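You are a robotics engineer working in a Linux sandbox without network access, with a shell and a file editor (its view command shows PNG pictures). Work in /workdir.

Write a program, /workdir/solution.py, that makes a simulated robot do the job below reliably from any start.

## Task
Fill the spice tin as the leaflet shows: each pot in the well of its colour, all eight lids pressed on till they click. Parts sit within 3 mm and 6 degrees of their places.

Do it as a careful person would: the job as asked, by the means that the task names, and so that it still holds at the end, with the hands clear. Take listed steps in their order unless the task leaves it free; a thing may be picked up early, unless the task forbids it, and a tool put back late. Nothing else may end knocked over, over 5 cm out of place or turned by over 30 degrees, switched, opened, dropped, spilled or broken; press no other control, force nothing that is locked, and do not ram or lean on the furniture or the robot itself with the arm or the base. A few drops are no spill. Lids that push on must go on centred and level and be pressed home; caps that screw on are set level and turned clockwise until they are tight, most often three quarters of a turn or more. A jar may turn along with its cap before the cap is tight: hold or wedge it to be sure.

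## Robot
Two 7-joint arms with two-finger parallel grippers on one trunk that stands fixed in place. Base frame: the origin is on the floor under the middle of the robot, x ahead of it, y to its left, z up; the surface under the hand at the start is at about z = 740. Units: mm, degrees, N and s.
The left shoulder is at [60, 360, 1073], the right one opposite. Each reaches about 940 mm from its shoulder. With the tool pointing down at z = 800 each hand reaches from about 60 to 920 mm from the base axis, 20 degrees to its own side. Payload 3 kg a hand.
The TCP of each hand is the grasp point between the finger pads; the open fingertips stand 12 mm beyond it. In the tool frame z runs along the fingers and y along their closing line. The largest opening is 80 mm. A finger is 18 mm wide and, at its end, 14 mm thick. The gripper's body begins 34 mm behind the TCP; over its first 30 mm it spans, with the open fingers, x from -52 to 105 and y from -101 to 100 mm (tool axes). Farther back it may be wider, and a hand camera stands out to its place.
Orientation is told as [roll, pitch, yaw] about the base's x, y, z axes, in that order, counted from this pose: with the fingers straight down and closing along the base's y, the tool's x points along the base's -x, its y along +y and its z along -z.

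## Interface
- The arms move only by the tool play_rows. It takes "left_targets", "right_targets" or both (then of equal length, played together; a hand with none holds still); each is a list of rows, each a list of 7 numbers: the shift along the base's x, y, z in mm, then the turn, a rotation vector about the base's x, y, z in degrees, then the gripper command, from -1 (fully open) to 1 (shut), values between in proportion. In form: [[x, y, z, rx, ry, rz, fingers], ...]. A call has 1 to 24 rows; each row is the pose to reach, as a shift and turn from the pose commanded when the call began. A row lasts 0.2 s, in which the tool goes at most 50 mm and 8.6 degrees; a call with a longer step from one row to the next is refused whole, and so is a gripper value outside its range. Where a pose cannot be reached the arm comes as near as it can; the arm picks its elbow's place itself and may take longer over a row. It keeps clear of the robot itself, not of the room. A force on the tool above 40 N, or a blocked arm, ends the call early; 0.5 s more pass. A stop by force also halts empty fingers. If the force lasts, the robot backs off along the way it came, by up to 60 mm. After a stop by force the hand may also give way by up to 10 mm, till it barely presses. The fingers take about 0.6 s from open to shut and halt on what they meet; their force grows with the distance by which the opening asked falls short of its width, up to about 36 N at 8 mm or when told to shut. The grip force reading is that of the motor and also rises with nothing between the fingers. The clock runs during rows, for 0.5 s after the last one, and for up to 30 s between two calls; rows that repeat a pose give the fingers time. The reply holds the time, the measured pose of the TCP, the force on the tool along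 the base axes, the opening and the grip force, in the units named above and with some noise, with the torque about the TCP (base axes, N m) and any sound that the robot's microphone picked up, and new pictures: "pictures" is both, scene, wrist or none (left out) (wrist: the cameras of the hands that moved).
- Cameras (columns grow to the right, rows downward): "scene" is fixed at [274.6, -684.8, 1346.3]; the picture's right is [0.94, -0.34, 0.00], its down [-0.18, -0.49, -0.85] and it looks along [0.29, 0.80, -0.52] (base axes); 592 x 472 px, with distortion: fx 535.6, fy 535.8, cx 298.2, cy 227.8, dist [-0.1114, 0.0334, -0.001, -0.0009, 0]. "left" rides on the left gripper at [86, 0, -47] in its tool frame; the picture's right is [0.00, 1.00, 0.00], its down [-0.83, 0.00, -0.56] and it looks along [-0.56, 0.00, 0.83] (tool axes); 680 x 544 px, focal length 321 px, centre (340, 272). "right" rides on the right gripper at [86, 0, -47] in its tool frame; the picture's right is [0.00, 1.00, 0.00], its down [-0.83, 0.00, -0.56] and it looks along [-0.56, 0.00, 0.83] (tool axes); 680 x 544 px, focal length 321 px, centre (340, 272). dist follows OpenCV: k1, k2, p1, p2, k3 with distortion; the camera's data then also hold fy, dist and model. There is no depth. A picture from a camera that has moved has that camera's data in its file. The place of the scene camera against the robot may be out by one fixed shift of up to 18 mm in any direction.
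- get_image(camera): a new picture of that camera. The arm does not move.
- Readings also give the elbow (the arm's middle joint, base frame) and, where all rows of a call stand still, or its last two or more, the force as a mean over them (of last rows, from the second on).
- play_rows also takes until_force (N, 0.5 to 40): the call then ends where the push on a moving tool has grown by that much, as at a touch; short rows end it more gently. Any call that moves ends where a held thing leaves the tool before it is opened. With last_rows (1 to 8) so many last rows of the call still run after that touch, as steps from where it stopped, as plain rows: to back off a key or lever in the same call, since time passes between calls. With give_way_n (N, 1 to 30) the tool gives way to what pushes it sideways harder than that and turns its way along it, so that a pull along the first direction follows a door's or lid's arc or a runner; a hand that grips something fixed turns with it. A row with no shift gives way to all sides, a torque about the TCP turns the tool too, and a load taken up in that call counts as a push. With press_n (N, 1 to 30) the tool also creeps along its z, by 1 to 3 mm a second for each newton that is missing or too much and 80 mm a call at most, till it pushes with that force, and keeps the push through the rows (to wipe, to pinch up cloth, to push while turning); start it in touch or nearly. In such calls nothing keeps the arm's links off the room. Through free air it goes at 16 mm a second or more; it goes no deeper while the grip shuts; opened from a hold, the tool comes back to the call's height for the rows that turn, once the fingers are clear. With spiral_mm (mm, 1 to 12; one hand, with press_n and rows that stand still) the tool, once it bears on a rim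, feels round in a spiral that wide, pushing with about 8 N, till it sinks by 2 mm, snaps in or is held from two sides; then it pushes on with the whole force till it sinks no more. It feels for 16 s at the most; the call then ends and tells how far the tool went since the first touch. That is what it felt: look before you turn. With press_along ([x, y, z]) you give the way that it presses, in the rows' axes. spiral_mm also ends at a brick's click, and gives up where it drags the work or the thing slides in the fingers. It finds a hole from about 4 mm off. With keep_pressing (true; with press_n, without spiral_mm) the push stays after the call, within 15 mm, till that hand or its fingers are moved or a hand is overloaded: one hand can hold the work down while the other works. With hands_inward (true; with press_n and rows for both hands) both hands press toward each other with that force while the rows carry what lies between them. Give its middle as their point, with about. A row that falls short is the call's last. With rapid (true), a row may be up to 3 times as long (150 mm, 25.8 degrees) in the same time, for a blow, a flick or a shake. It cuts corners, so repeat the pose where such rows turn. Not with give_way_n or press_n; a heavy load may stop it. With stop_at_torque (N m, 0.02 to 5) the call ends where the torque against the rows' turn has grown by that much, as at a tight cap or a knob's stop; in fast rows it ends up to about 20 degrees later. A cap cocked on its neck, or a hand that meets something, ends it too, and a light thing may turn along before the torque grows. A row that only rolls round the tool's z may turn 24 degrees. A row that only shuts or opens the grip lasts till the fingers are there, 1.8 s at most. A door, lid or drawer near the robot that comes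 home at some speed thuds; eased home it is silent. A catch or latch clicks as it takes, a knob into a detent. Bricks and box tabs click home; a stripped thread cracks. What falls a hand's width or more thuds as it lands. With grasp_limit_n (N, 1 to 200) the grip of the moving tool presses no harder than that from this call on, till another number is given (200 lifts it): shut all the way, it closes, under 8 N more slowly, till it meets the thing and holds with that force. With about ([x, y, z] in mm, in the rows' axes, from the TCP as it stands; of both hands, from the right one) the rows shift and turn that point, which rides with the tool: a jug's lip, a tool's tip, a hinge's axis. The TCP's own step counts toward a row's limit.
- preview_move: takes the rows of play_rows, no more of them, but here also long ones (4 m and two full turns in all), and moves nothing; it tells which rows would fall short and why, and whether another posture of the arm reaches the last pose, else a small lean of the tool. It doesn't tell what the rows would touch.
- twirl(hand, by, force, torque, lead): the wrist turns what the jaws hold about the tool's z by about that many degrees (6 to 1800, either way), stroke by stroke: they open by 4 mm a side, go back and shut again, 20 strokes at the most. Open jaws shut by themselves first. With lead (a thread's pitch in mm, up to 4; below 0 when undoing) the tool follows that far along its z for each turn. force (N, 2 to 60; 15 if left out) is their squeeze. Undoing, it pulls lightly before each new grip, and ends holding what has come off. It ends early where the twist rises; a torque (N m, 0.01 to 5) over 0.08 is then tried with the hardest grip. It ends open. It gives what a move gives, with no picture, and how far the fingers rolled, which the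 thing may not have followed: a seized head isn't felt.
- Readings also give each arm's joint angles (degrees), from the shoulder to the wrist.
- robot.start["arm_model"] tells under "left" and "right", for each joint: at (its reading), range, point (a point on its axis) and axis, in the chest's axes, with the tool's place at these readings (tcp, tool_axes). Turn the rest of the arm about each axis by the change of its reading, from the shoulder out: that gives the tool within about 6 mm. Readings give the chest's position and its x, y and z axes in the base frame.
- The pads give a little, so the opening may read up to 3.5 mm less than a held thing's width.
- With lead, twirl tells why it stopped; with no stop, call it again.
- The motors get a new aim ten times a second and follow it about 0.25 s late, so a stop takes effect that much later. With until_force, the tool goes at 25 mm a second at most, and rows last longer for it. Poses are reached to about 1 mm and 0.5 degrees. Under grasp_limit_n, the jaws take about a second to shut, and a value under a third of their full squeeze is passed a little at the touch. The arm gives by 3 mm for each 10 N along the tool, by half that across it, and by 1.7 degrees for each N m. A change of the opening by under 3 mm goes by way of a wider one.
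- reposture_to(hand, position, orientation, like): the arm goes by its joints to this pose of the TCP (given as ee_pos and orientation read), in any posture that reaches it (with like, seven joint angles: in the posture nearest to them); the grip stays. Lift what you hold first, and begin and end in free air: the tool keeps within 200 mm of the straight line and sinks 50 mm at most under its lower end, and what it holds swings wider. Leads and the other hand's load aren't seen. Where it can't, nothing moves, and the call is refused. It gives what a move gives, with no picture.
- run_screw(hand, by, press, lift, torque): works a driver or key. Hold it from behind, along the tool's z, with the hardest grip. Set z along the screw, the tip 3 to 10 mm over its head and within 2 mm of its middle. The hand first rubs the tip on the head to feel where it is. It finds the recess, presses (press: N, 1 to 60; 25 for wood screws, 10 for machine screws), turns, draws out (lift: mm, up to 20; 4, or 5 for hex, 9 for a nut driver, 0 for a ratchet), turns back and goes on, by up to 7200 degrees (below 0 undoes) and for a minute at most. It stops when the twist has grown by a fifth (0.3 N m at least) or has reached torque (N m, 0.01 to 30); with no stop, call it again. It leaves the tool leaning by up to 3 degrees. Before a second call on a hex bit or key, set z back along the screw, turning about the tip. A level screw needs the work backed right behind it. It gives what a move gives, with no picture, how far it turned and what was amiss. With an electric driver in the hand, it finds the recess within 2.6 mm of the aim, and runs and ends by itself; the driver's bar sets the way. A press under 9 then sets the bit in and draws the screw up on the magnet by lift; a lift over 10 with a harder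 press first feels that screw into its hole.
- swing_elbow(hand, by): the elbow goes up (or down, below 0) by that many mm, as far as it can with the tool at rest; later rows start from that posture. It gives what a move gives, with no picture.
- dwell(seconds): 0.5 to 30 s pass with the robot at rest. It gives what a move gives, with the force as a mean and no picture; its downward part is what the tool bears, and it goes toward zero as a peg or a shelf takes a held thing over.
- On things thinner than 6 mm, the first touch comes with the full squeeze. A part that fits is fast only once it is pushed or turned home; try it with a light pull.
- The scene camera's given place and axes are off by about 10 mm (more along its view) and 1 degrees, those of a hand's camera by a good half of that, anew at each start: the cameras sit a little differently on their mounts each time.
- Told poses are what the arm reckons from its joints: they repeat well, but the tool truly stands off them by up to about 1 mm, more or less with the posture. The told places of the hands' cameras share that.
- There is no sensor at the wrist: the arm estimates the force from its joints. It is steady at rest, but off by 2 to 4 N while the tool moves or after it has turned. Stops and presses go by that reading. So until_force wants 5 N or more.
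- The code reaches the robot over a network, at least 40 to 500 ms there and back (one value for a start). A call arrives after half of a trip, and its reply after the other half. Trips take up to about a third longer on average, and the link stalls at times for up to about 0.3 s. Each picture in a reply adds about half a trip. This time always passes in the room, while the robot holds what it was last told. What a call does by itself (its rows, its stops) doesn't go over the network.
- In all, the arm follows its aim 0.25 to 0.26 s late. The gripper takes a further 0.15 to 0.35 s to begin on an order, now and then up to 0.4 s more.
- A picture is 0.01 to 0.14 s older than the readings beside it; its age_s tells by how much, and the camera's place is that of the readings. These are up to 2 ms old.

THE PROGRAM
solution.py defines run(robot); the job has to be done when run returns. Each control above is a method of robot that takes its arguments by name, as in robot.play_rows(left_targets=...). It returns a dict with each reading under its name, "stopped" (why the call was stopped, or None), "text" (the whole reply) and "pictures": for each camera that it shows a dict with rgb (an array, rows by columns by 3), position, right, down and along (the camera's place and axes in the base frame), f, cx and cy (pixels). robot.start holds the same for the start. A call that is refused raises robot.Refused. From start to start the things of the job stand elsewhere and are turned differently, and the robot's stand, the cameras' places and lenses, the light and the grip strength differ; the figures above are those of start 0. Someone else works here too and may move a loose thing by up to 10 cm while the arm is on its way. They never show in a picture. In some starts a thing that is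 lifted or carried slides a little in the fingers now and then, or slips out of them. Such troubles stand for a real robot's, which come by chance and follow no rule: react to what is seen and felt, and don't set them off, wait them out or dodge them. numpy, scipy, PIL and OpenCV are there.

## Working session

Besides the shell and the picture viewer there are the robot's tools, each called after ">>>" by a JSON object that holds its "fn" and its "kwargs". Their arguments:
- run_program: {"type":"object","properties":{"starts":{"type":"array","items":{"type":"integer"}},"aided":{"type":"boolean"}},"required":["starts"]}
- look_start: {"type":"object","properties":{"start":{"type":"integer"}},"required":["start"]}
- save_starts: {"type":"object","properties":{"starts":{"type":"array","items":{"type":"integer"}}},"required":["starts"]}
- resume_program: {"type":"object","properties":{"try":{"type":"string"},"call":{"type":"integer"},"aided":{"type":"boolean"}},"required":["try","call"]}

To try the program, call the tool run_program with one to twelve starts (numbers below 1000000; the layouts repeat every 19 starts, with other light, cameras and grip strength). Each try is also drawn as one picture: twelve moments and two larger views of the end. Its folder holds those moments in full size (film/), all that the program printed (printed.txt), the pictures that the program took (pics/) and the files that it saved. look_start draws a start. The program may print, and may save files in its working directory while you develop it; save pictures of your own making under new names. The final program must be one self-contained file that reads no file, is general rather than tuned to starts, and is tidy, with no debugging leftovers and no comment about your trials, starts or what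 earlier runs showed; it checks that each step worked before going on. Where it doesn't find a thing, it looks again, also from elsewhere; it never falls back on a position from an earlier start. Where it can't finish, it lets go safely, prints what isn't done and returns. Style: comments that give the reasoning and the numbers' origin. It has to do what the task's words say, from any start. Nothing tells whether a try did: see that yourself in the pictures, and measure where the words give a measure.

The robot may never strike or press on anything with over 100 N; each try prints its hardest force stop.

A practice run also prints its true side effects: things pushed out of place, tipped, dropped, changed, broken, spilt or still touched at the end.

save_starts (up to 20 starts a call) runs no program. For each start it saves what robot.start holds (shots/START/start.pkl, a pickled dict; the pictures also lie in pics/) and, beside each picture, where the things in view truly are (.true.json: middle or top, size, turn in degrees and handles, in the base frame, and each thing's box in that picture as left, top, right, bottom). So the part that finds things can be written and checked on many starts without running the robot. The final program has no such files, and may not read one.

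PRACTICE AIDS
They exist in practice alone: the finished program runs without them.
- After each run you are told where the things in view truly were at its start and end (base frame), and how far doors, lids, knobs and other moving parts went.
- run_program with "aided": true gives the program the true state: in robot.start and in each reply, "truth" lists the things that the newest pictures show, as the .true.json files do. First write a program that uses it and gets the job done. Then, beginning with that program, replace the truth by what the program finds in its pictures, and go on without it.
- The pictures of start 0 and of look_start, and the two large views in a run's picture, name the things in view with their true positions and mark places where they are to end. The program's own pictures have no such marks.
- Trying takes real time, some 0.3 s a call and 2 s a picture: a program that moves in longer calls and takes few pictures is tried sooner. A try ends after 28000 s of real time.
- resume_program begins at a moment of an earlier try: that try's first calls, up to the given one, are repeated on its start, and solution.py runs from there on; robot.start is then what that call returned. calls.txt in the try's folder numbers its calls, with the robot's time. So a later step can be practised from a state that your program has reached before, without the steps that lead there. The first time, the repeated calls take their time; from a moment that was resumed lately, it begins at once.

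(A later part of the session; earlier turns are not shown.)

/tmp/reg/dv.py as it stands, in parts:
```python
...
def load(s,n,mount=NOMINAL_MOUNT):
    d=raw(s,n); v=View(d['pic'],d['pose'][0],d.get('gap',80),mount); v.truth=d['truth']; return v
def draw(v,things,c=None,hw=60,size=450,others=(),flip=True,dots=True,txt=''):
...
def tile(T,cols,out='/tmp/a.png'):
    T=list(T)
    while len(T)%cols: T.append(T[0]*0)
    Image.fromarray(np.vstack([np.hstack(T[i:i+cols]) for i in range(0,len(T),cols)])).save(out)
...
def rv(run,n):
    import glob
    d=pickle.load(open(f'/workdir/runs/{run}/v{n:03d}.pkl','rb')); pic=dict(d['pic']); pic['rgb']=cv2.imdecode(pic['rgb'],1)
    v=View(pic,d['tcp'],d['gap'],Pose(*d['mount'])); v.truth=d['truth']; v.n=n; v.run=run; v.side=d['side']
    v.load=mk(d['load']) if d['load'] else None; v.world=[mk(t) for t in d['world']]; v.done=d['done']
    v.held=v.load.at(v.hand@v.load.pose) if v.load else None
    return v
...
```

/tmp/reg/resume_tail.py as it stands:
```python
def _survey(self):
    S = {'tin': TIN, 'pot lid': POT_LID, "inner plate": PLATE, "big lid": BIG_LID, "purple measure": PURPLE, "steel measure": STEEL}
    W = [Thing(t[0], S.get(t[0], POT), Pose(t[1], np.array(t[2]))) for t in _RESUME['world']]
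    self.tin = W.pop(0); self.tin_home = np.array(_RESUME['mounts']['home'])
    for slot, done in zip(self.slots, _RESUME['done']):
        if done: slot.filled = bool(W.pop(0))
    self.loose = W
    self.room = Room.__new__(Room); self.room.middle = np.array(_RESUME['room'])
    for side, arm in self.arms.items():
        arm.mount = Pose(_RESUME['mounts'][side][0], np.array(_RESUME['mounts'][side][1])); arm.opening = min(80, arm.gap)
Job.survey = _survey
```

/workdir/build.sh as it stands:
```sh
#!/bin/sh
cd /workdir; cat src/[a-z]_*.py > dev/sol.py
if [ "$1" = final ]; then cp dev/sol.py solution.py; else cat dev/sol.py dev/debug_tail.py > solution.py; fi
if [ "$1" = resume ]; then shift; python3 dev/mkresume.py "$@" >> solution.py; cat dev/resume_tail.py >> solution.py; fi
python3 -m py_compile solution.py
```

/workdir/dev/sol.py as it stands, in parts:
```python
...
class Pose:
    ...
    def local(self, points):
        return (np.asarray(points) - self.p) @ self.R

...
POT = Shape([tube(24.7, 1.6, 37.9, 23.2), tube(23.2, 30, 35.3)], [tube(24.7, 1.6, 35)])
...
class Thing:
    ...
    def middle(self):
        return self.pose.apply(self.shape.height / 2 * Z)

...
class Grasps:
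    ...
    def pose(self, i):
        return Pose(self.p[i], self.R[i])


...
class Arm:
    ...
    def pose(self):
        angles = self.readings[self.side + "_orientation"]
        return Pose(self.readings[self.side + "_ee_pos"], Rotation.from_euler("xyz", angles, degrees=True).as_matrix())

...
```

```bash
cd /workdir && sed -n 331,640p src/f_job.py; cat dev/debug_tail.py dev/sab_slip.py dev/dv.py dev/ed.py dev/sum.sh
```

```text
    def pick(self, thing, grasps, grasp):
        """Look closely, grip and check the grip. If that fails, the thing counts as missing."""
        arm, hold, width = self.arm, grasps.pose(grasp), grasps.width[grasp]
        hand = thing.pose @ hold
        gaps = width + np.linspace(WIDE, NARROW, 6)
        free = clearance(np.tile(hand.R, (6, 1, 1)), np.tile(hand.p, (6, 1)), gaps, self.others(), self.room)
        arm.set_opening(gaps[np.argmax(np.minimum(free, 2.5).round(1))])
        way_out = unit(Z - hand.R[2, 1] * hand.R[:, 1])         # as upright as the pads allow
        arm.travel(hand.shifted(90 * way_out))
        self.loose.remove(thing)
        far = arm.look()
        self.recheck(thing, [far])
        if arm.feel_to((thing.pose @ hold).shifted(32 * way_out)) > 3:
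            raise Setback("something is in the hand's way")
        near = arm.look()
        self.recheck(thing, [near])
        self.recheck(thing, [near, far])
        if arm.feel_to(thing.pose @ hold, step=3) > 3:
            raise Setback("something is in the hand's way")
        arm.set_opening(0)
        if not -4.5 < arm.gap - width < 2:                      # the pads give by up to 3.5
            raise Setback("the fingers missed it")
        arm.load = thing.at(arm.pose.inverse() @ thing.pose)

    def best_spin(self, goal, attitude=None):
        """The least cost of bringing the load to the goal, and the load's turn about the goal's axis for it."""
        arm = self.arm
        spins = [upright((0, 0, 0), spin) @ (attitude or Pose())
                 for spin in (ALL_ROUND if arm.load.shape.round or attitude else (0,))]
        poses = [goal @ spin @ arm.load.pose.inverse() for spin in spins]
        R, p = np.array([pose.R for pose in poses]), np.array([pose.p for pose in poses])
        cost = costs(R, p, np.full(len(p), arm.gap + NARROW), self.others(), self.room)[arm.side]
        return cost.min(), spins[cost.argmin()]

    def lower_to(self, pose):
        """Bring the load down to this pose, or till it touches."""
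        hand = pose @ self.arm.load.pose.inverse()
        self.arm.travel(hand)
        if self.arm.feel_to(hand.shifted(10 * Z)) < 3:
            self.arm.feel_to(hand.shifted(-1 * Z), force=6, step=1.5)

    def set_down(self, places):
        """Stand the load on the first of the places that suits the way it is held."""
        arm = self.arm
        for place in places:
            cost, spin = self.best_spin(place)
            if cost < np.inf:
                arm.travel(place @ spin @ arm.load.pose.inverse())
                self.check_load()
                self.lower_to(place @ spin)
                self.loose.append(arm.let_go().at(place))
                return
        self.topple()

    def topple(self):
        """Let the load go as nearly upright and as low as the hand allows, so that it tips onto its foot."""
        arm, hold, options = self.arm, self.arm.load.pose.inverse(), []
        (release,), (level,) = release_costs(arm.load.shape, hold.R[None], hold.p[None])
        places = self.stopovers(arm.load.at(arm.pose @ arm.load.pose), arm.side)
        for i, place in itertools.product(np.argsort(release)[:8], places):
            pose = Pose(level[i] * Z, RELEASES[i]) @ arm.load.pose
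            cost, spin = self.best_spin(place, upright(pose.p * (1, 1, 0), pose.yaw).inverse() @ pose)
            options.append((release[i] + cost + places.index(place) / 5, place @ spin))
        cost, pose = min(options, key=lambda option: option[0], default=(np.inf, None))
        if cost == np.inf:
            raise Setback("there is no place to put it down")
        self.lower_to(pose)
        thing, arm.load = arm.load.at(pose), None
        arm.set_opening(arm.gap + WIDE)
        if abs(hold.R[2, 1]) > 0.9 and not thing.shape.round:
            # A measure on its side can only be held by its faces: a fingertip tips it over instead.
            arm.move(arm.pose.at_height(thing.points[:, 2].max() + FINGERTIP - 6))
            arm.feel_to(arm.pose.shifted(-(WIDE / 2 + BODIES[thing.shape][0]) * unit(thing.pose.R[:, 2] * (1, 1, 0))))
        arm.move(arm.pose.shifted(50 * arm.pose.R[:, 2]))       # what leans on the hand slides off it
        arm.travel(upright(arm.pose.p, arm.pose.yaw))
        self.find_missing(pose.p)

    def stand_up(self, thing):
        """Take a fallen thing to a free place and turn it as far toward upright as one grasp allows."""
        grasps = fallen_grasps(thing)
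        tables = grasp_costs(thing, self.others(thing), self.room, grasps=grasps)
        cost, side, grasp = min((np.min(table + grasps.cost), side, np.argmin(table + grasps.cost))
                                for side, table in tables.items())
        if cost == np.inf:
            self.loose.remove(thing)
            raise Setback("the hand cannot get at it")
        self.use(side)
        self.pick(thing, grasps, grasp)
        self.topple()

    def take_aim(self):
        """Update load and tin from one picture of both; say whether the load has kept its place."""
        before = self.arm.load.pose
        view, held = self.check_load()
        if not held.shape.large and not self.track_tin([view], [held]):
            raise Setback("the tin is not where it was")
        slide = before.inverse() @ self.arm.load.pose
        return np.linalg.norm(slide.p) < 3 and slide.tilt < 4

    def lower_into(self, slot):
        """Aim twice, lower, and press a lid; say whether the part went home."""
        arm = self.arm
        seat = slot.seat.shifted(pot_drop(arm.load.pose.tilt) * Z) if slot.shape is POT else slot.seat
        cost, spin = self.best_spin(self.tin.pose @ seat)
        if cost == np.inf:
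            raise Setback("it cannot be put in as it is held")

        def aim(above):
            return (self.tin.pose @ seat @ spin @ arm.load.pose.inverse()).shifted(above * Z)

        arm.travel(aim(60))
        if not self.take_aim() or arm.feel_to(aim(24)) > 3 or not self.take_aim():
            return False
        arm.move(aim(20))
        if slot.shape not in PRESSES:
            return arm.feel_to(aim(0), force=7, step=1.5) < 3
        skirt, force = PRESSES[slot.shape]
        if arm.feel_to(aim(skirt), force=7, step=2) < 3:
            arm.feel_to(aim(-0.8 * force), force, step=1.5)     # the arm gives by some 0.6 mm a newton
        return arm.clicked

    def put_in(self, slot):
        arm = self.arm
        if not any(self.lower_into(slot) for _ in range(3)):
            raise Setback("it did not go home")
        arm.let_go()
        arm.set_opening(80)
        # Plate and measures have more play, and one view tells their height poorly.
        seen = self.part_at(slot, [arm.look()] if slot.shape.round else self.views_of_tin())
        if seen:
            self.accept(seen, slot)
        if not slot.filled:
            raise Setback("it is not seen to sit right")

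    def room_for(self, thing, slot, cost):
        """The shift of the tin that best lowers the cost of bringing the thing to its slot, or None."""
        start, best = self.tin.pose, (cost, None)
        for distance, angle in itertools.product(range(45, 171, 25), (180, 155, 205, 135, 225, 120, 240)):
            place = start.shifted(distance * towards(angle))
            way = np.linspace(start.p, place.p, 6)[1:]
            free = all(distance_to(other, way, TIN.radius).min() > 4 for other in self.loose)
            if free and self.room.off_board(place.p) < -TIN.radius and distance / 10 + 5 < best[0]:
                self.tin.pose = place
                cost = self.plan(thing, slot)[0] + distance / 10
                if cost < best[0]:
                    best = cost, place.p - start.p
        self.tin.pose = start
        return best[1]

    def slide_tin(self, by):
        """By the knob of the inner plate, which sits inside the wall and keyed to it."""
        plate, riding = self.part_in(self.plate), [self.tin, *self.seated()]
        here = grasp_costs(plate, self.others(), self.room)
        there = grasp_costs(plate.at(plate.pose.shifted(by)),
                            self.loose + [other.at(other.pose.shifted(by)) for other in riding], self.room)
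        cost, side, grasp = best_carry(PLATE, here, there)
        if cost == np.inf:
            raise Setback("the tin cannot be slid")
        arm, hold = self.use(side), self.plate.seat @ GRASPS[PLATE].pose(grasp)
        arm.set_opening(32)
        arm.travel((self.tin.pose @ hold).shifted(70 * Z))
        if not self.track_tin([arm.look()]):
            raise Setback("the tin is not where it was")
        if arm.feel_to(self.tin.pose @ hold) > 3:
            raise Setback("something is in the hand's way")
        arm.set_opening(0)
        start = arm.pose
        arm.feel_to(start.shifted(by), force=20)
        went = (arm.pose.p - start.p) * (1, 1, 0)
        self.tin.pose, self.slid = self.tin.pose.shifted(went), self.slid + went
        arm.set_opening(32)
        arm.move(arm.pose.shifted(70 * Z))
        self.locate_tin(self.views_of_tin())

    def choose(self, slot):
        """The part for the slot. The lids farthest from the left arm go to the wells nearest the right."""
        things = sorted((thing for thing in self.loose if thing.name == slot.name),
                        key=lambda thing: -apart(thing.pose.p, SHOULDERS["left"]))
        slots = sorted((other for other in self.slots if other.name == slot.name and not other.filled),
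                       key=lambda other: apart(self.tin.pose.apply(other.seat.p), SHOULDERS["right"]))
        return things[min(slots.index(slot), len(things) - 1)] if things else None

    def advance(self, slot):
        """One step that brings a part nearer to the slot."""
        if slot is self.big_lid and np.linalg.norm(self.slid) > 15:
            return self.slide_tin(-self.slid)
        thing = self.choose(slot)
        if not thing:
            raise Setback("it is not to be seen")
        cost, side, grasp, stopover = self.plan(thing, slot)
        if cost == np.inf and thing.fallen and not thing.shape.large:
            return self.stand_up(thing)
        if cost > 18 and slot in self.measures:
            by = self.room_for(thing, slot, cost)
            if by is not None:
                return self.slide_tin(by)
        if cost == np.inf:
            self.loose.remove(thing)
            raise Setback("the hand cannot get at it")
        if slot.shape.large and not stopover:
            # Once held, it hides the tin. The plate has 1 mm of play, about as much as the arms disagree.
            self.locate_tin(self.views_of_tin(side))
        self.use(side)
        self.pick(thing, GRASPS[thing.shape], grasp)
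        if stopover:
            self.set_down([stopover])
        else:
            self.put_in(slot)

    def free_hand(self):
        """Put down what is still held, and lift the hand clear."""
        arm = self.arm
        if arm.load:
            self.set_down(self.stopovers(arm.load.at(arm.pose @ arm.load.pose)))
        elif arm.opening == 0:
            arm.set_opening(arm.gap + NARROW)
        arm.move(arm.over(arm.pose))

    def recover(self, slot):
        """After a setback, find out anew where the tin and the part are."""
        last_seen = self.arm.pose.p
        self.free_hand()
        slot.filled = slot.shape in PRESSES and any(arm.clicked for arm in self.arms.values())
        views = self.views_of_tin()
        if not slot.shape.large:
            self.locate_tin(views)
        lost = any(other.name == slot.name for other in self.missing())
        if lost and not slot.filled and apart(last_seen, self.part_in(slot).pose.p) < 90:
            seen = self.part_at(slot, views)
            if seen and slot.shape not in PRESSES:
                self.accept(seen, slot)
            if seen and not slot.filled:
                self.loose.append(seen)
        self.find_missing(last_seen)

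    def fill(self, slot):
        for arm in self.arms.values():
            arm.clicked = False
        upset = False
        for _ in range(9):
            try:
                if upset:
                    self.recover(slot)
                upset = False
                if not slot.filled:
                    self.advance(slot)
                if slot.filled:
                    return
            except Setback as setback:
                print(f"{slot.label}: {setback}")
                upset = True
        raise Setback(f"the {slot.label} could not be put in")

    def survey(self):
        views = self.get_bearings()
        views = self.scan(self.table_points(), 3, views)
        self.track_tin(views)
        for thing in self.standing(views):
            self.add(thing)
        self.name_new_pots([], views)
        self.find_missing()

    def work(self):
        """The leaflet's order. Among pots and lids the far ones go first, while the view is free."""
        def far_first(slots):
            return sorted(slots, key=lambda slot: -self.part_in(slot).pose.p[0])

        self.survey()
        for slot in (self.pots[0], *far_first(self.pots[1:]), *far_first(self.lids),
                     self.plate, *self.measures, self.big_lid):
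            self.fill(slot)

    def wind_up(self):
        """End with both hands empty and clear, whatever went before."""
        with contextlib.suppress(Setback):
            self.free_hand()
        with contextlib.suppress(Setback):
            if self.arm.load:
                self.arm.feel_to(self.arm.pose.at_height(TABLE), force=6)
                self.arm.let_go()
        for arm in self.arms.values():
            with contextlib.suppress(Setback):
                arm.park()


def run(robot):
    job = Job(robot)
    try:
        job.work()
    except Setback as setback:
        print(f"Stopped: {setback}.")
    finally:
        job.wind_up()
    undone = [slot.label for slot in job.slots if not slot.filled]
    print("Not done: " + ", ".join(undone) if undone else "The tin is filled and shut.")


# ---- DEV ONLY ----
import pickle as _pk, time as _time, traceback as _tb
np.set_printoptions(suppress=True, precision=1, linewidth=250)
_LOG = []; _N = [0]; _TRUTH = [None]; _R = [None]
def log(*a):
    with open('log.txt', 'a') as f: print(f"[{_R[0]['time_s'] if _R[0] else 0:.0f}]", *a, file=f)
_MID = {TIN: (0,0,38), PLATE: (0,0,10.3), BIG_LID: (0,0,23.5), POT: (0,0,19), POT_LID: (0,0,12), PURPLE: (34,0,7.4), STEEL: (37,0,5.4)}
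def _err(th):
    if not _TRUTH[0]: return ''
    c = th.pose.apply(_MID[th.shape]); key = {TIN:'spice tin',PLATE:'plate',BIG_LID:'big round',POT:' pot',POT_LID:'pot lid',PURPLE:'purple',STEEL:'steel'}[th.shape]
    T = [t for t in _TRUTH[0] if key in t['name'] and np.linalg.norm(c - t['centre']) < 30]
    if not T: return 'err -'
    t = min(T, key=lambda t: np.linalg.norm(c - t['centre']))
    return f"err {c - t['centre']} tilt {th.pose.tilt:.1f}/{t['tilt']}" + ('' if th.shape.round else f" dyaw {wrap(th.pose.yaw - t['yaw']):.1f}")
def _P(p): return f"{p.p} y{p.yaw:.1f} t{p.tilt:.1f}"
def _look(self):
    self.call('get_image', camera=self.side); reply = self.readings; _TRUTH[0] = reply.get('truth'); _N[0] += 1
    v = View(reply["pictures"][self.side], self.pose.p, self.gap, self.mount); v.n = _N[0]
    pic = dict(reply["pictures"][self.side]); pic['rgb'] = cv2.imencode('.jpg', pic['rgb'], [1, 97, cv2.IMWRITE_JPEG_SAMPLING_FACTOR, cv2.IMWRITE_JPEG_SAMPLING_FACTOR_444])[1]
    J = _JOB[0]; S = lambda t: (t.name, t.pose.p, t.pose.R)
    _pk.dump(dict(pic=pic, tcp=self.pose.p, gap=self.gap, mount=(self.mount.p, self.mount.R), truth=_TRUTH[0], side=self.side,
                  load=S(self.load) if self.load else None, world=[S(t) for t in J.others()] if J.tin else [], room=J.room and J.room.middle, done=[bool(s.filled) for s in J.slots]), open(f'v{_N[0]:03d}.pkl', 'wb'))
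    return v
Arm.look = _look
_JOB = [None]
def _wrap(cls, name, before=None, after=None):
    if not hasattr(cls, name): return
    f = getattr(cls, name)
    def g(self, *a, **k):
        if before: before(self, *a, **k)
        try: r = f(self, *a, **k)
        except Setback as e:
            if not hasattr(e, 'told'): e.told = 1; log('!! SETBACK in', name, str(e)[:150])
            raise
        if after: after(self, r, *a, **k)
        return r
    setattr(cls, name, g)
def _init(self, r, *a): _JOB[0] = self; _R[0] = self.arms['left'].readings
_wrap(Job, '__init__', after=_init)
def _played(self, r, poses, **k):
    R = self.readings
    extra = [l[:110].replace('the force on the tool changed by as much as was asked; the commanded pose now li', 'FORCE') for l in R['text'].split('\n') if not l.startswith(('left_','right_','chest','time_s','left joints','right joints'))]
    if R['left_elbow'][1] > 470 and R['left_ee_pos'][1] < 500: log('!! elbow', R['left_elbow'])
    extra = [e for e in extra if not e.startswith(('stops so', 'hardest'))]
    if extra: log('    play', self.side[0], k, 'left', poses[-1].p - self.pose.p, 'F', R[self.side + '_force'], 'gap', self.gap, extra)
_wrap(Arm, 'play', after=_played)
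_wrap(Job, 'recover', before=lambda s, slot: log('!! RECOVER', slot.label, _P(s.arm.pose), s.arm.gap, [l[:150] for l in _R[0]['text'].split('\n') if l.startswith(('heard', 'stopped'))]))
_QUIET = [0]
_wrap(Job, 'room_for', before=lambda *a: _QUIET.append(1), after=lambda *a: _QUIET.pop())
_wrap(Job, 'plan', after=lambda s, r, th, slot: _QUIET[-1] or log('PLAN', slot.label, _P(th.pose), f'cost {r[0]:.1f}', r[1], 'lean', GRASPS[th.shape].lean[r[2]], 'w', GRASPS[th.shape].width[r[2]], 'via ' + _P(r[3]) if r[3] else ''))
_wrap(Job, 'recheck', after=lambda s, r, th, views: log('  recheck', [v.n for v in views], r, f'{support(th, views, s.others(th)):.2f}', _P(th.pose), _err(th)))
_G = [None]; _simplest = simplest
def simplest(g, views, others=()):
    _G[0] = g, [_support(x, views, others) for x in g]; return _simplest(g, views, others)
def _cl(s, r):
    view, h = r; arm = s.arm; log('  load', view.n, ' '.join(f'{x:.2f}' for x in _G[0][1]), arm.load.pose.p, 'axis', np.degrees(arm.load.pose.R[:2, 2]), 'gap', arm.gap, _err(h))
_wrap(Job, 'check_load', after=_cl)
_wrap(Job, 'pick', after=lambda s, r, th, G, g: log('  picked', s.arm.load.pose.p, np.degrees(s.arm.load.pose.R[:2, 2]), s.arm.gap, np.int32(_R[0][s.arm.side + '_joint angles'])))
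_SUP = [0]; _support = support
def support(*a, **k):
    _SUP[0] = _support(*a, **k); return _SUP[0]
_wrap(Job, 'track_tin', after=lambda s, r, views, *a: log('  tin', [v.n for v in views][-3:], r, f'{_SUP[0]:.2f}', _P(s.tin.pose), _err(s.tin)))
_wrap(Job, 'scan', after=lambda s, r, *a: r and log('STOCK', r[0].n, r[-1].n, {}))
_wrap(Job, 'name_new_pots', after=lambda s, r, old, views: log('  new', [(t.name, _P(t.pose)) for t in s.loose if t not in old and (old or t.pose.tilt > .1)], 'missing', [x.label for x in s.missing()]))
_identify = identify
def identify(suspect, views, others):
    r = _identify(suspect, views, others)
    log('!! IDENT', [v.n for v in nearest_views(views, suspect.middle, others)], _P(suspect.pose), f'{_SUP[0]:.2f}', *((_P(r.pose), _err(r)) if r else [None]))
    _pk.dump(([k for k in ('POT', 'POT_LID', 'PURPLE', 'STEEL') if globals()[k] is suspect.shape][0], suspect.pose.p, suspect.pose.R, [v.n for v in views], r and (r.pose.p, r.pose.R)), open(f'id{views[-1].n:03d}.pkl', 'wb'))
    return r
_gone = is_gone
def is_gone(thing, views, others):
    r = _gone(thing, views, others)
    if r: log('!! GONE', thing.name, _P(thing.pose), f'{_SUP[0]:.2f}')
    return r
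_Q = lambda s: np.int32(_R[0][s.arm.side + '_joint angles'])
_wrap(Job, 'stand_up', before=lambda s, th: log('!! STAND UP', th.name, _P(th.pose)))
_wrap(Job, 'lower_to', after=lambda s, r, pose: log('  lowered', _P(pose), 'hand', s.arm.side, _P(s.arm.pose), _Q(s), _R[0][s.arm.side + '_elbow']))
_wrap(Job, 'find_missing', before=lambda s, *a, **k: log('!! FIND', [x.label for x in s.missing()], a))
def _pa(s, r, slot, views):
    log('  sits', slot.label, [x.n for x in views], *((r.middle - s.part_in(slot).middle, f'tilt {r.pose.tilt:.1f}', np.round(_G[0][1], 2).tolist(), _err(r)) if r else [None]))
_wrap(Job, 'part_at', after=_pa)
_wrap(Job, 'slide_tin', before=lambda s, by: log('SLIDE', by))
_run = run
def run(robot):
    t = _time.process_time()
    try: _run(robot)
    except BaseException: log(_tb.format_exc()); print(_tb.format_exc()[-300:])
    log('END', [s.label for s in _JOB[0].slots if not s.filled], f'cpu {_time.process_time() - t:.0f} pics {_N[0]}')


# ---- DEV: let parts go in mid-carry to exercise the recovery ----
_rng = np.random.default_rng(); _DUE = [None]; _DROPPED = set()
_CHANCE = {POT: 0.75, POT_LID: 0.3, PLATE: 0.7, BIG_LID: 0.7, PURPLE: 0.6, STEEL: 0.6}
def _arm_it(s, r, th, G, g):
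    _DUE[0] = None
    if _SLOT[0] not in _DROPPED and _rng.random() < _CHANCE[th.shape]:
        _DUE[0] = _rng.uniform(40, 110 + apart(th.pose.p, s.part_in(_SLOT[0]).pose.p))
    _DROPPED.add(_SLOT[0])
_wrap(Job, 'pick', after=_arm_it)
_play = Arm.play
def _sab(self, poses, **k):
    if self.load and _DUE[0] is not None and not k:
        way = np.cumsum(np.linalg.norm(np.diff([self.pose.p] + [p.p for p in poses], axis=0), axis=1))
        if way[-1] > _DUE[0]:
            i = int(np.argmax(way > _DUE[0])); _DUE[0] = None; start = self.pose
            rows = [[*map(float, np.r_[p.p - start.p, turn_vector(p.R @ start.R.T)]), 1. if j < i - 1 else 1 - (self.gap + 7) / 40] for j, p in enumerate((poses + poses[-1:] * 3)[:i + 3])]
            self.readings.update(self.robot.play_rows(**{self.side + '_targets': rows}))
            log('!! DROP', self.load.name, self.pose.p); poses = [self.pose] * 2
        else: _DUE[0] -= way[-1]
    _play(self, poses, **k)
Arm.play = _sab
_fill = Job.fill; _SLOT = [None]
def _fill2(self, slot):
    _SLOT[0] = slot; _fill(self, slot)
Job.fill = _fill2
def _fallen(s, r, *a, **k):
    for t in _SEEN.values():
        if t['tilt'] > 4: log('!! TILTED', t['name'], t['centre'], t['tilt'])
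    _SEEN.clear()
_SEEN = {}
_wrap(Arm, 'look', after=lambda s, r: _SEEN.update({(t['name'], round(t['centre'][0] / 20), round(t['centre'][1] / 20)): t for t in _TRUTH[0] or []}))
_wrap(Job, 'scan', before=lambda *a, **k: _SEEN.clear(), after=_fallen)
import sys; sys.path.insert(0,'/workdir/dev')
from sol import *
import pickle
from PIL import Image
np.set_printoptions(suppress=True,linewidth=200,precision=2)
def raw(s,n): return pickle.load(open(f'/workdir/data/{s}/{n}.pkl','rb'))
def load(s,n,mount=NOMINAL_MOUNT):
    d=raw(s,n); v=View(d['pic'],d['pose'][0],d.get('gap',80),mount); v.truth=d['truth']; return v
def draw(v,things,c=None,hw=60,size=450,others=(),flip=True,dots=True,txt=''):
    if c is None: uv=np.array([340,272.]); k=size/680
    else: uv=v.project(np.array(c,float)); k=size/2/(hw*v.focal/v.camera.local(c)[2])
    s=-k if flip else k
    M=np.array([[s,0,size/2-s*uv[0]],[0,s,size/2-s*uv[1]]])
    im=cv2.warpAffine(v.rgb,M,(size,size),flags=cv2.INTER_CUBIC); im=(255*(im/255.)**.75).astype(np.uint8)
    for j,t in enumerate(things if dots else []):
        P=outline(t,v,[o for o in others if o is not t])[0]
        if len(P):
          for q in v.project(t.pose.apply(P))@M[:,:2].T+M[:,2]:
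            cv2.circle(im,(int(q[0]*4),int(q[1]*4)),4,[(255,0,0),(0,255,0),(0,255,255),(255,0,255),(255,255,0),(0,0,255)][j%6],-1,cv2.LINE_AA,2)
    if txt: cv2.putText(im,txt,(4,16),0,.5,(255,255,0))
    return im
def tile(T,cols,out='/tmp/a.png'):
    T=list(T)
    while len(T)%cols: T.append(T[0]*0)
    Image.fromarray(np.vstack([np.hstack(T[i:i+cols]) for i in range(0,len(T),cols)])).save(out)
def mload(s,n):
    return load(s,n,Pose(*pickle.load(open('/workdir/dev/mounts.pkl','rb'))[s,raw(s,n)['hand'][0]]))
SURVEY=[f's{h}{i}' for h in 'lr' for i in range(6)]+['hl','hr']
def truths(s):
    T={}
    for n in SURVEY+['t0','t1','t2']:
        for t in raw(s,n)['truth']: T[t['name'],round(t['centre'][0]/1),round(t['centre'][1]/1)]=t
    U=[]
    for t in T.values():
        if not any(u['name']==t['name'] and apart(u['centre'],t['centre'])<5 for u in U): U.append(t)
    return U
SHAPES={'tin':TIN,'pot lid':POT_LID,'inner plate':PLATE,'big lid':BIG_LID,'purple measure':PURPLE,'steel measure':STEEL}
def mk(t): return Thing(t[0],SHAPES.get(t[0],POT),Pose(t[1],t[2]))
def rv(run,n):
    import glob
    d=pickle.load(open(f'/workdir/runs/{run}/v{n:03d}.pkl','rb')); pic=dict(d['pic']); pic['rgb']=cv2.imdecode(pic['rgb'],1)
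    v=View(pic,d['tcp'],d['gap'],Pose(*d['mount'])); v.truth=d['truth']; v.n=n; v.run=run; v.side=d['side']
    v.load=mk(d['load']) if d['load'] else None; v.world=[mk(t) for t in d['world']]; v.done=d['done']
    v.held=v.load.at(v.hand@v.load.pose) if v.load else None
    return v
def job_at(run,n):
    """A Job with the recorded state of that picture, without a robot."""
    class R: start={}
    d=pickle.load(open(f'/workdir/runs/{run}/v{n:03d}.pkl','rb')); j=Job(R); W=[mk(t) for t in d['world']]
    j.tin=W.pop(0)
    for slot,done in zip(j.slots,d['done']):
        if done: slot.filled=bool(W.pop(0))
    j.loose=W; j.room=Room.__new__(Room); j.room.middle=d['room']; return j
def sub(path, old, new, count=1):
    path = '/workdir/' + path
    s = open(path).read()
    assert s.count(old) >= 1, (path, old)
    open(path, 'w').write(s.replace(old, new, count))
def between(path, a, b, new):
    path = '/workdir/' + path
    s = open(path).read(); i = s.index(a); j = s.index(b, i + 1) if b else len(s)
    open(path, 'w').write(s[:i] + new + s[j:])
M, V, F, P, A, J, D = 'src/a_model.py', 'src/b_vision.py', 'src/c_find.py', 'src/d_plan.py', 'src/e_arm.py', 'src/f_job.py', 'dev/debug_tail.py'
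for r in /workdir/runs/$1*; do echo == $(basename $r); grep -E "!!|END|SLIDE|Error|reach" $r/log.txt | grep -v "FIND \[\]" | cut -c1-${2:-150} | head -${3:-14}; done
```

```bash
cd /workdir && ./build.sh && ls runs | tail -12 && ls runs/022_*/id*.pkl runs/021_*/id*.pkl | wc -l && df -h /workdir | tail -1 && cat > dev/ti.py <<'E'
from dv import *
import glob, os
cases=[]
for f in sorted(glob.glob('/workdir/runs/02[12]_*/id*.pkl')):
    run=f.split('/')[-2]; key,p,R,ns,res=pickle.load(open(f,'rb'))
    d=pickle.load(open(f'/workdir/runs/{run}/v{ns[-1]:03d}.pkl','rb'))
    th=Thing('',globals()[key],Pose(p,R))
    T=sorted(d['truth'] or [],key=lambda t:np.linalg.norm(th.middle-t['centre']))
    t=T[0] if T else None
    print(run,ns[-1],key,th.middle.round(),f'{th.pose.tilt:.0f}','->',res and f'{Pose(*res).tilt:.0f}','| true',t and (t['name'],t['centre'],t['tilt'],t.get('yaw')))
print(t)
E
python3 dev/ti.py
```

```text
021_start106
021_start108
021_start113
021_start95
021_start96
021_start98
022_start114
022_start115
022_start117
022_start119
022_start125
022_start127
73
/dev/vda        252G  7.2G   75G   9% /
022_start114 34 POT [590. 504. 771.] 0 -> 179 | true ('salt pot', [591.0, 503.0, 771.0], 0, 25.0)
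022_start114 45 POT [403. 185. 764.] 90 -> 91 | true ('salt pot', [403.0, 184.0, 765.0], 90, -121.0)
022_start114 58 POT [400. 203. 759.] 0 -> 179 | true ('salt pot', [400.0, 203.0, 759.0], 0, -101.0)
022_start114 69 POT [401. 181. 767.] 87 -> 91 | true ('salt pot', [401.0, 180.0, 765.0], 90, 68.0)
022_start114 82 POT [400. 181. 764.] 93 -> 91 | true ('salt pot', [401.0, 180.0, 765.0], 90, 68.0)
022_start114 93 POT [424. 177. 759.] 0 -> 179 | true ('salt pot', [424.0, 177.0, 759.0], 0, 31.0)
022_start114 103 POT [ 401. -293.  773.] 90 -> 88 | true ('salt pot', [401.0, -301.0, 765.0], 90, -82.0)
022_start115 33 POT [482. 596. 765.] 2 -> 179 | true ('salt pot', [483.0, 597.0, 759.0], 0, -35.0)
022_start115 44 POT [618. 391. 759.] 0 -> None | true ('notched inner plate', [666.0, 437.0, 762.0], 0, 95.0)
022_start115 48 POT [494. 392. 779.] 90 -> 90 | true ('salt pot', [494.0, 392.0, 777.0], 89, -81.0)
022_start115 62 POT [447. 178. 765.] 1 -> 179 | true ('salt pot', [447.0, 178.0, 759.0], 0, -56.0)
022_start115 73 POT [614. 394. 759.] 0 -> None | true ('notched inner plate', [666.0, 437.0, 762.0], 0, 95.0)
022_start115 77 POT [517. 350. 779.] 89 -> 92 | true ('salt pot', [518.0, 349.0, 777.0], 90, -83.0)
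022_start115 91 POT [444. 176. 766.] 0 -> 179 | true ('salt pot', [444.0, 176.0, 759.0], 0, -47.0)
022_start115 102 POT [707. 400. 737.] 27 -> None | true ('notched inner plate', [666.0, 437.0, 762.0], 0, 95.0)
022_start115 106 POT [618. 384. 759.] 0 -> None | true ('notched inner plate', [666.0, 437.0, 762.0], 0, 95.0)
022_start115 110 POT [524. 350. 781.] 89 -> 92 | true ('salt pot', [524.0, 349.0, 777.0], 90, -82.0)
022_start115 124 POT [445. 178. 759.] 0 -> 179 | true ('salt pot', [445.0, 178.0, 759.0], 0, -48.0)
022_start117 39 POT [675. 112. 783.] 1 -> 179 | true ('salt pot', [676.0, 113.0, 785.0], 0, 24.0)
022_start117 56 POT [675. 117. 785.] 8 -> 179 | true ('salt pot', [676.0, 113.0, 785.0], 0, 24.0)
022_start117 74 POT [675. 116. 785.] 5 -> 179 | true ('salt pot', [676.0, 113.0, 785.0], 0, 24.0)
022_start117 85 POT [ 534. -290.  778.] 90 -> 92 | true ('salt pot', [535.0, -291.0, 776.0], 90, -85.0)
022_start117 97 POT [ 534. -290.  778.] 91 -> 92 | true ('salt pot', [535.0, -291.0, 776.0], 90, -85.0)
022_start117 108 POT [421.  27. 759.] 0 -> 0 | true ('salt pot', [422.0, 28.0, 759.0], 0, -31.0)
022_start117 129 POT [397. 156. 766.] 88 -> 91 | true ('mustard pot', [399.0, 156.0, 765.0], 90, 93.0)
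022_start117 140 POT [536. 449. 771.] 0 -> 0 | true ('mustard pot', [537.0, 450.0, 771.0], 0, 72.0)
022_start117 161 POT [513. 172. 771.] 0 -> 0 | true ('turmeric pot', [514.0, 173.0, 771.0], 0, 68.0)
022_start117 186 POT [537. -94. 771.] 0 -> 0 | true ('chilli pot', [538.0, -94.0, 771.0], 0, -5.0)
022_start117 209 POT [606. 198. 777.] 91 -> 90 | true ('dal pot', [607.0, 199.0, 777.0], 90, 32.0)
022_start117 220 POT [535. 449. 771.] 0 -> 179 | true ('dal pot', [536.0, 450.0, 771.0], 0, 31.0)
022_start117 232 POT [795. 422. 736.] 15 -> None | true ('notched inner plate', [765.0, 469.0, 762.0], 0, 76.0)
022_start117 236 POT [692. 447. 759.] 0 -> None | true ('notched inner plate', [765.0, 469.0, 762.0], 0, 76.0)
022_start117 240 POT [519. 448. 780.] 88 -> 91 | true ('dal pot', [521.0, 449.0, 777.0], 90, 99.0)
022_start117 252 POT [791. 429. 738.] 13 -> None | true ('notched inner plate', [765.0, 469.0, 762.0], 0, 76.0)
022_start117 256 POT [520. 448. 778.] 89 -> 91 | true ('dal pot', [521.0, 449.0, 777.0], 90, 99.0)
022_start117 268 POT [788. 424. 741.] 15 -> None | true ('notched inner plate', [765.0, 469.0, 762.0], 0, 76.0)
022_start117 272 POT [699. 448. 759.] 0 -> None | true ('notched inner plate', [765.0, 469.0, 762.0], 0, 76.0)
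022_start117 276 POT [519. 448. 779.] 90 -> 91 | true ('dal pot', [521.0, 449.0, 777.0], 90, 99.0)
022_start117 289 POT [791. 420. 737.] 21 -> None | true ('notched inner plate', [765.0, 469.0, 762.0], 0, 76.0)
022_start117 293 POT [519. 448. 779.] 91 -> 91 | true ('dal pot', [521.0, 449.0, 777.0], 90, 99.0)
022_start117 304 POT [546. 450. 771.] 0 -> 179 | true ('dal pot', [547.0, 452.0, 771.0], 0, 94.0)
022_start119 39 POT [698.  49. 790.] 91 -> 90 | true ('salt pot', [697.0, 48.0, 791.0], 89, 33.0)
022_start119 50 POT [ 544. -274.  771.] 0 -> 179 | true ('salt pot', [543.0, -274.0, 771.0], 0, -144.0)
022_start119 61 POT [ 519. -278.  779.] 91 -> 92 | true ('salt pot', [519.0, -278.0, 776.0], 90, 100.0)
022_start119 72 POT [ 563. -172.  771.] 0 -> 179 | true ('salt pot', [563.0, -172.0, 771.0], 0, 141.0)
022_start119 83 POT [ 519. -270.  778.] 91 -> 91 | true ('salt pot', [519.0, -270.0, 776.0], 90, 97.0)
022_start119 94 POT [ 562. -173.  771.] 0 -> 179 | true ('salt pot', [562.0, -173.0, 771.0], 0, 161.0)
022_start119 105 POT [760. 414. 759.] 0 -> None | true ('notched inner plate', [787.0, 461.0, 762.0], 0, 133.0)
022_start119 109 POT [580. 451. 778.] 91 -> 91 | true ('salt pot', [580.0, 450.0, 777.0], 90, -79.0)
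022_start125 44 POT [767. 266. 771.] 0 -> 1 | true ('mustard pot', [767.0, 266.0, 771.0], 0, 110.0)
022_start125 66 POT [912.  92. 772.] 55 -> 57 | true ('mustard pot', [841.0, 161.0, 775.0], 0, -164.0)
022_start125 81 POT [790. 427. 759.] 0 -> None | true ('notched inner plate', [747.0, 475.0, 762.0], 0, -164.0)
022_start125 85 POT [754. 184. 790.] 91 -> 89 | true ('turmeric pot', [754.0, 183.0, 790.0], 88, 29.0)
022_start125 99 POT [651. 298. 771.] 0 -> 0 | true ('turmeric pot', [651.0, 298.0, 771.0], 0, 138.0)
022_start125 129 POT [666. -24. 771.] 0 -> 0 | true ('chilli pot', [666.0, -23.0, 771.0], 0, 149.0)
022_start125 151 POT [665. 193. 771.] 0 -> 0 | true ('dal pot', [665.0, 193.0, 771.0], 0, -121.0)
022_start125 175 POT_LID [775. 161. 790.] 176 -> 180 | true ('pot lid', [774.0, 161.0, 791.0], 180, -3.0)
022_start127 34 POT [546. 388. 759.] 0 -> 0 | true ('salt pot', [546.0, 389.0, 759.0], 0, -7.0)
022_start127 53 POT [888. 306. 771.] 0 -> 178 | true ('mustard pot', [889.0, 307.0, 771.0], 0, 103.0)
022_start127 64 POT [580. 475. 781.] 111 -> None | true ('pot lid', [527.0, 476.0, 752.0], 0, -180.0)
022_start127 68 POT [533. 198. 785.] 105 -> None | true ('dal pot', [522.0, 268.0, 759.0], 0, 134.0)
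022_start127 86 POT [ 948. -365.  770.] 128 -> 125 | true ('purple measure', [834.0, -78.0, 759.0], 0, 170.0)
022_start127 102 POT [916.   6. 777.] 42 -> None | true ('purple measure', [834.0, -78.0, 759.0], 0, 170.0)
022_start127 105 POT [821. 126. 780.] 109 -> None | true ('round spice tin', [785.0, 80.0, 790.0], 0, -90.0)
022_start127 109 POT [724. 121. 781.] 17 -> None | true ('round spice tin', [785.0, 80.0, 790.0], 0, -90.0)
022_start127 113 POT [774.  32. 782.] 35 -> None | true ('salt pot', [785.0, 79.0, 775.0], 0, -27.0)
022_start127 132 POT [ 948. -359.  771.] 127 -> None | true ('purple measure', [834.0, -78.0, 759.0], 0, 170.0)
022_start127 136 POT [727. 126. 773.] 8 -> None | true ('salt pot', [785.0, 79.0, 775.0], 0, -27.0)
022_start127 140 POT [774. 260. 772.] 98 -> None | true ('small steel measure', [784.0, 276.0, 757.0], 0, 25.0)
022_start127 154 POT [773.  33. 766.] 8 -> None | true ('salt pot', [785.0, 79.0, 775.0], 0, -27.0)
022_start127 169 POT [ 944. -342.  783.] 116 -> None | true ('purple measure', [834.0, -78.0, 759.0], 0, 170.0)
022_start127 201 POT [ 951. -352.  767.] 128 -> 129 | true ('purple measure', [834.0, -78.0, 759.0], 0, 170.0)
022_start127 219 POT [928.  64. 782.] 54 -> 54 | true ('salt pot', [785.0, 79.0, 775.0], 0, -27.0)
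{'name': 'salt pot', 'centre': [785.0, 79.0, 775.0], 'size': [50.0, 50.0, 38.0], 'yaw': -27.0, 'tilt': 0, 'foot_top_z': [756.0, 794.0]}ls: cannot access 'runs/021_*/id*.pkl': No such file or directory
```

```bash
cd /workdir && cat > dev/t1.py <<'E'
from dv import *
T=[]
for run,n in (('022_start114',34),('022_start114',45),('022_start117',209),('022_start117',129)):
    key,p,R,ns,res=pickle.load(open(f'/workdir/runs/{run}/id{n:03d}.pkl','rb'))
    th=Thing('',POT,Pose(*res))
    for k in ns[-4:]:
        v=rv(run,k); T.append(draw(v,[th],th.middle,40,300,dots=False,txt=f'{k} {th.pose.local(v.camera.p).round()}'))
tile(T,4)
E
python3 dev/t1.py
```

```text
(no output)
```

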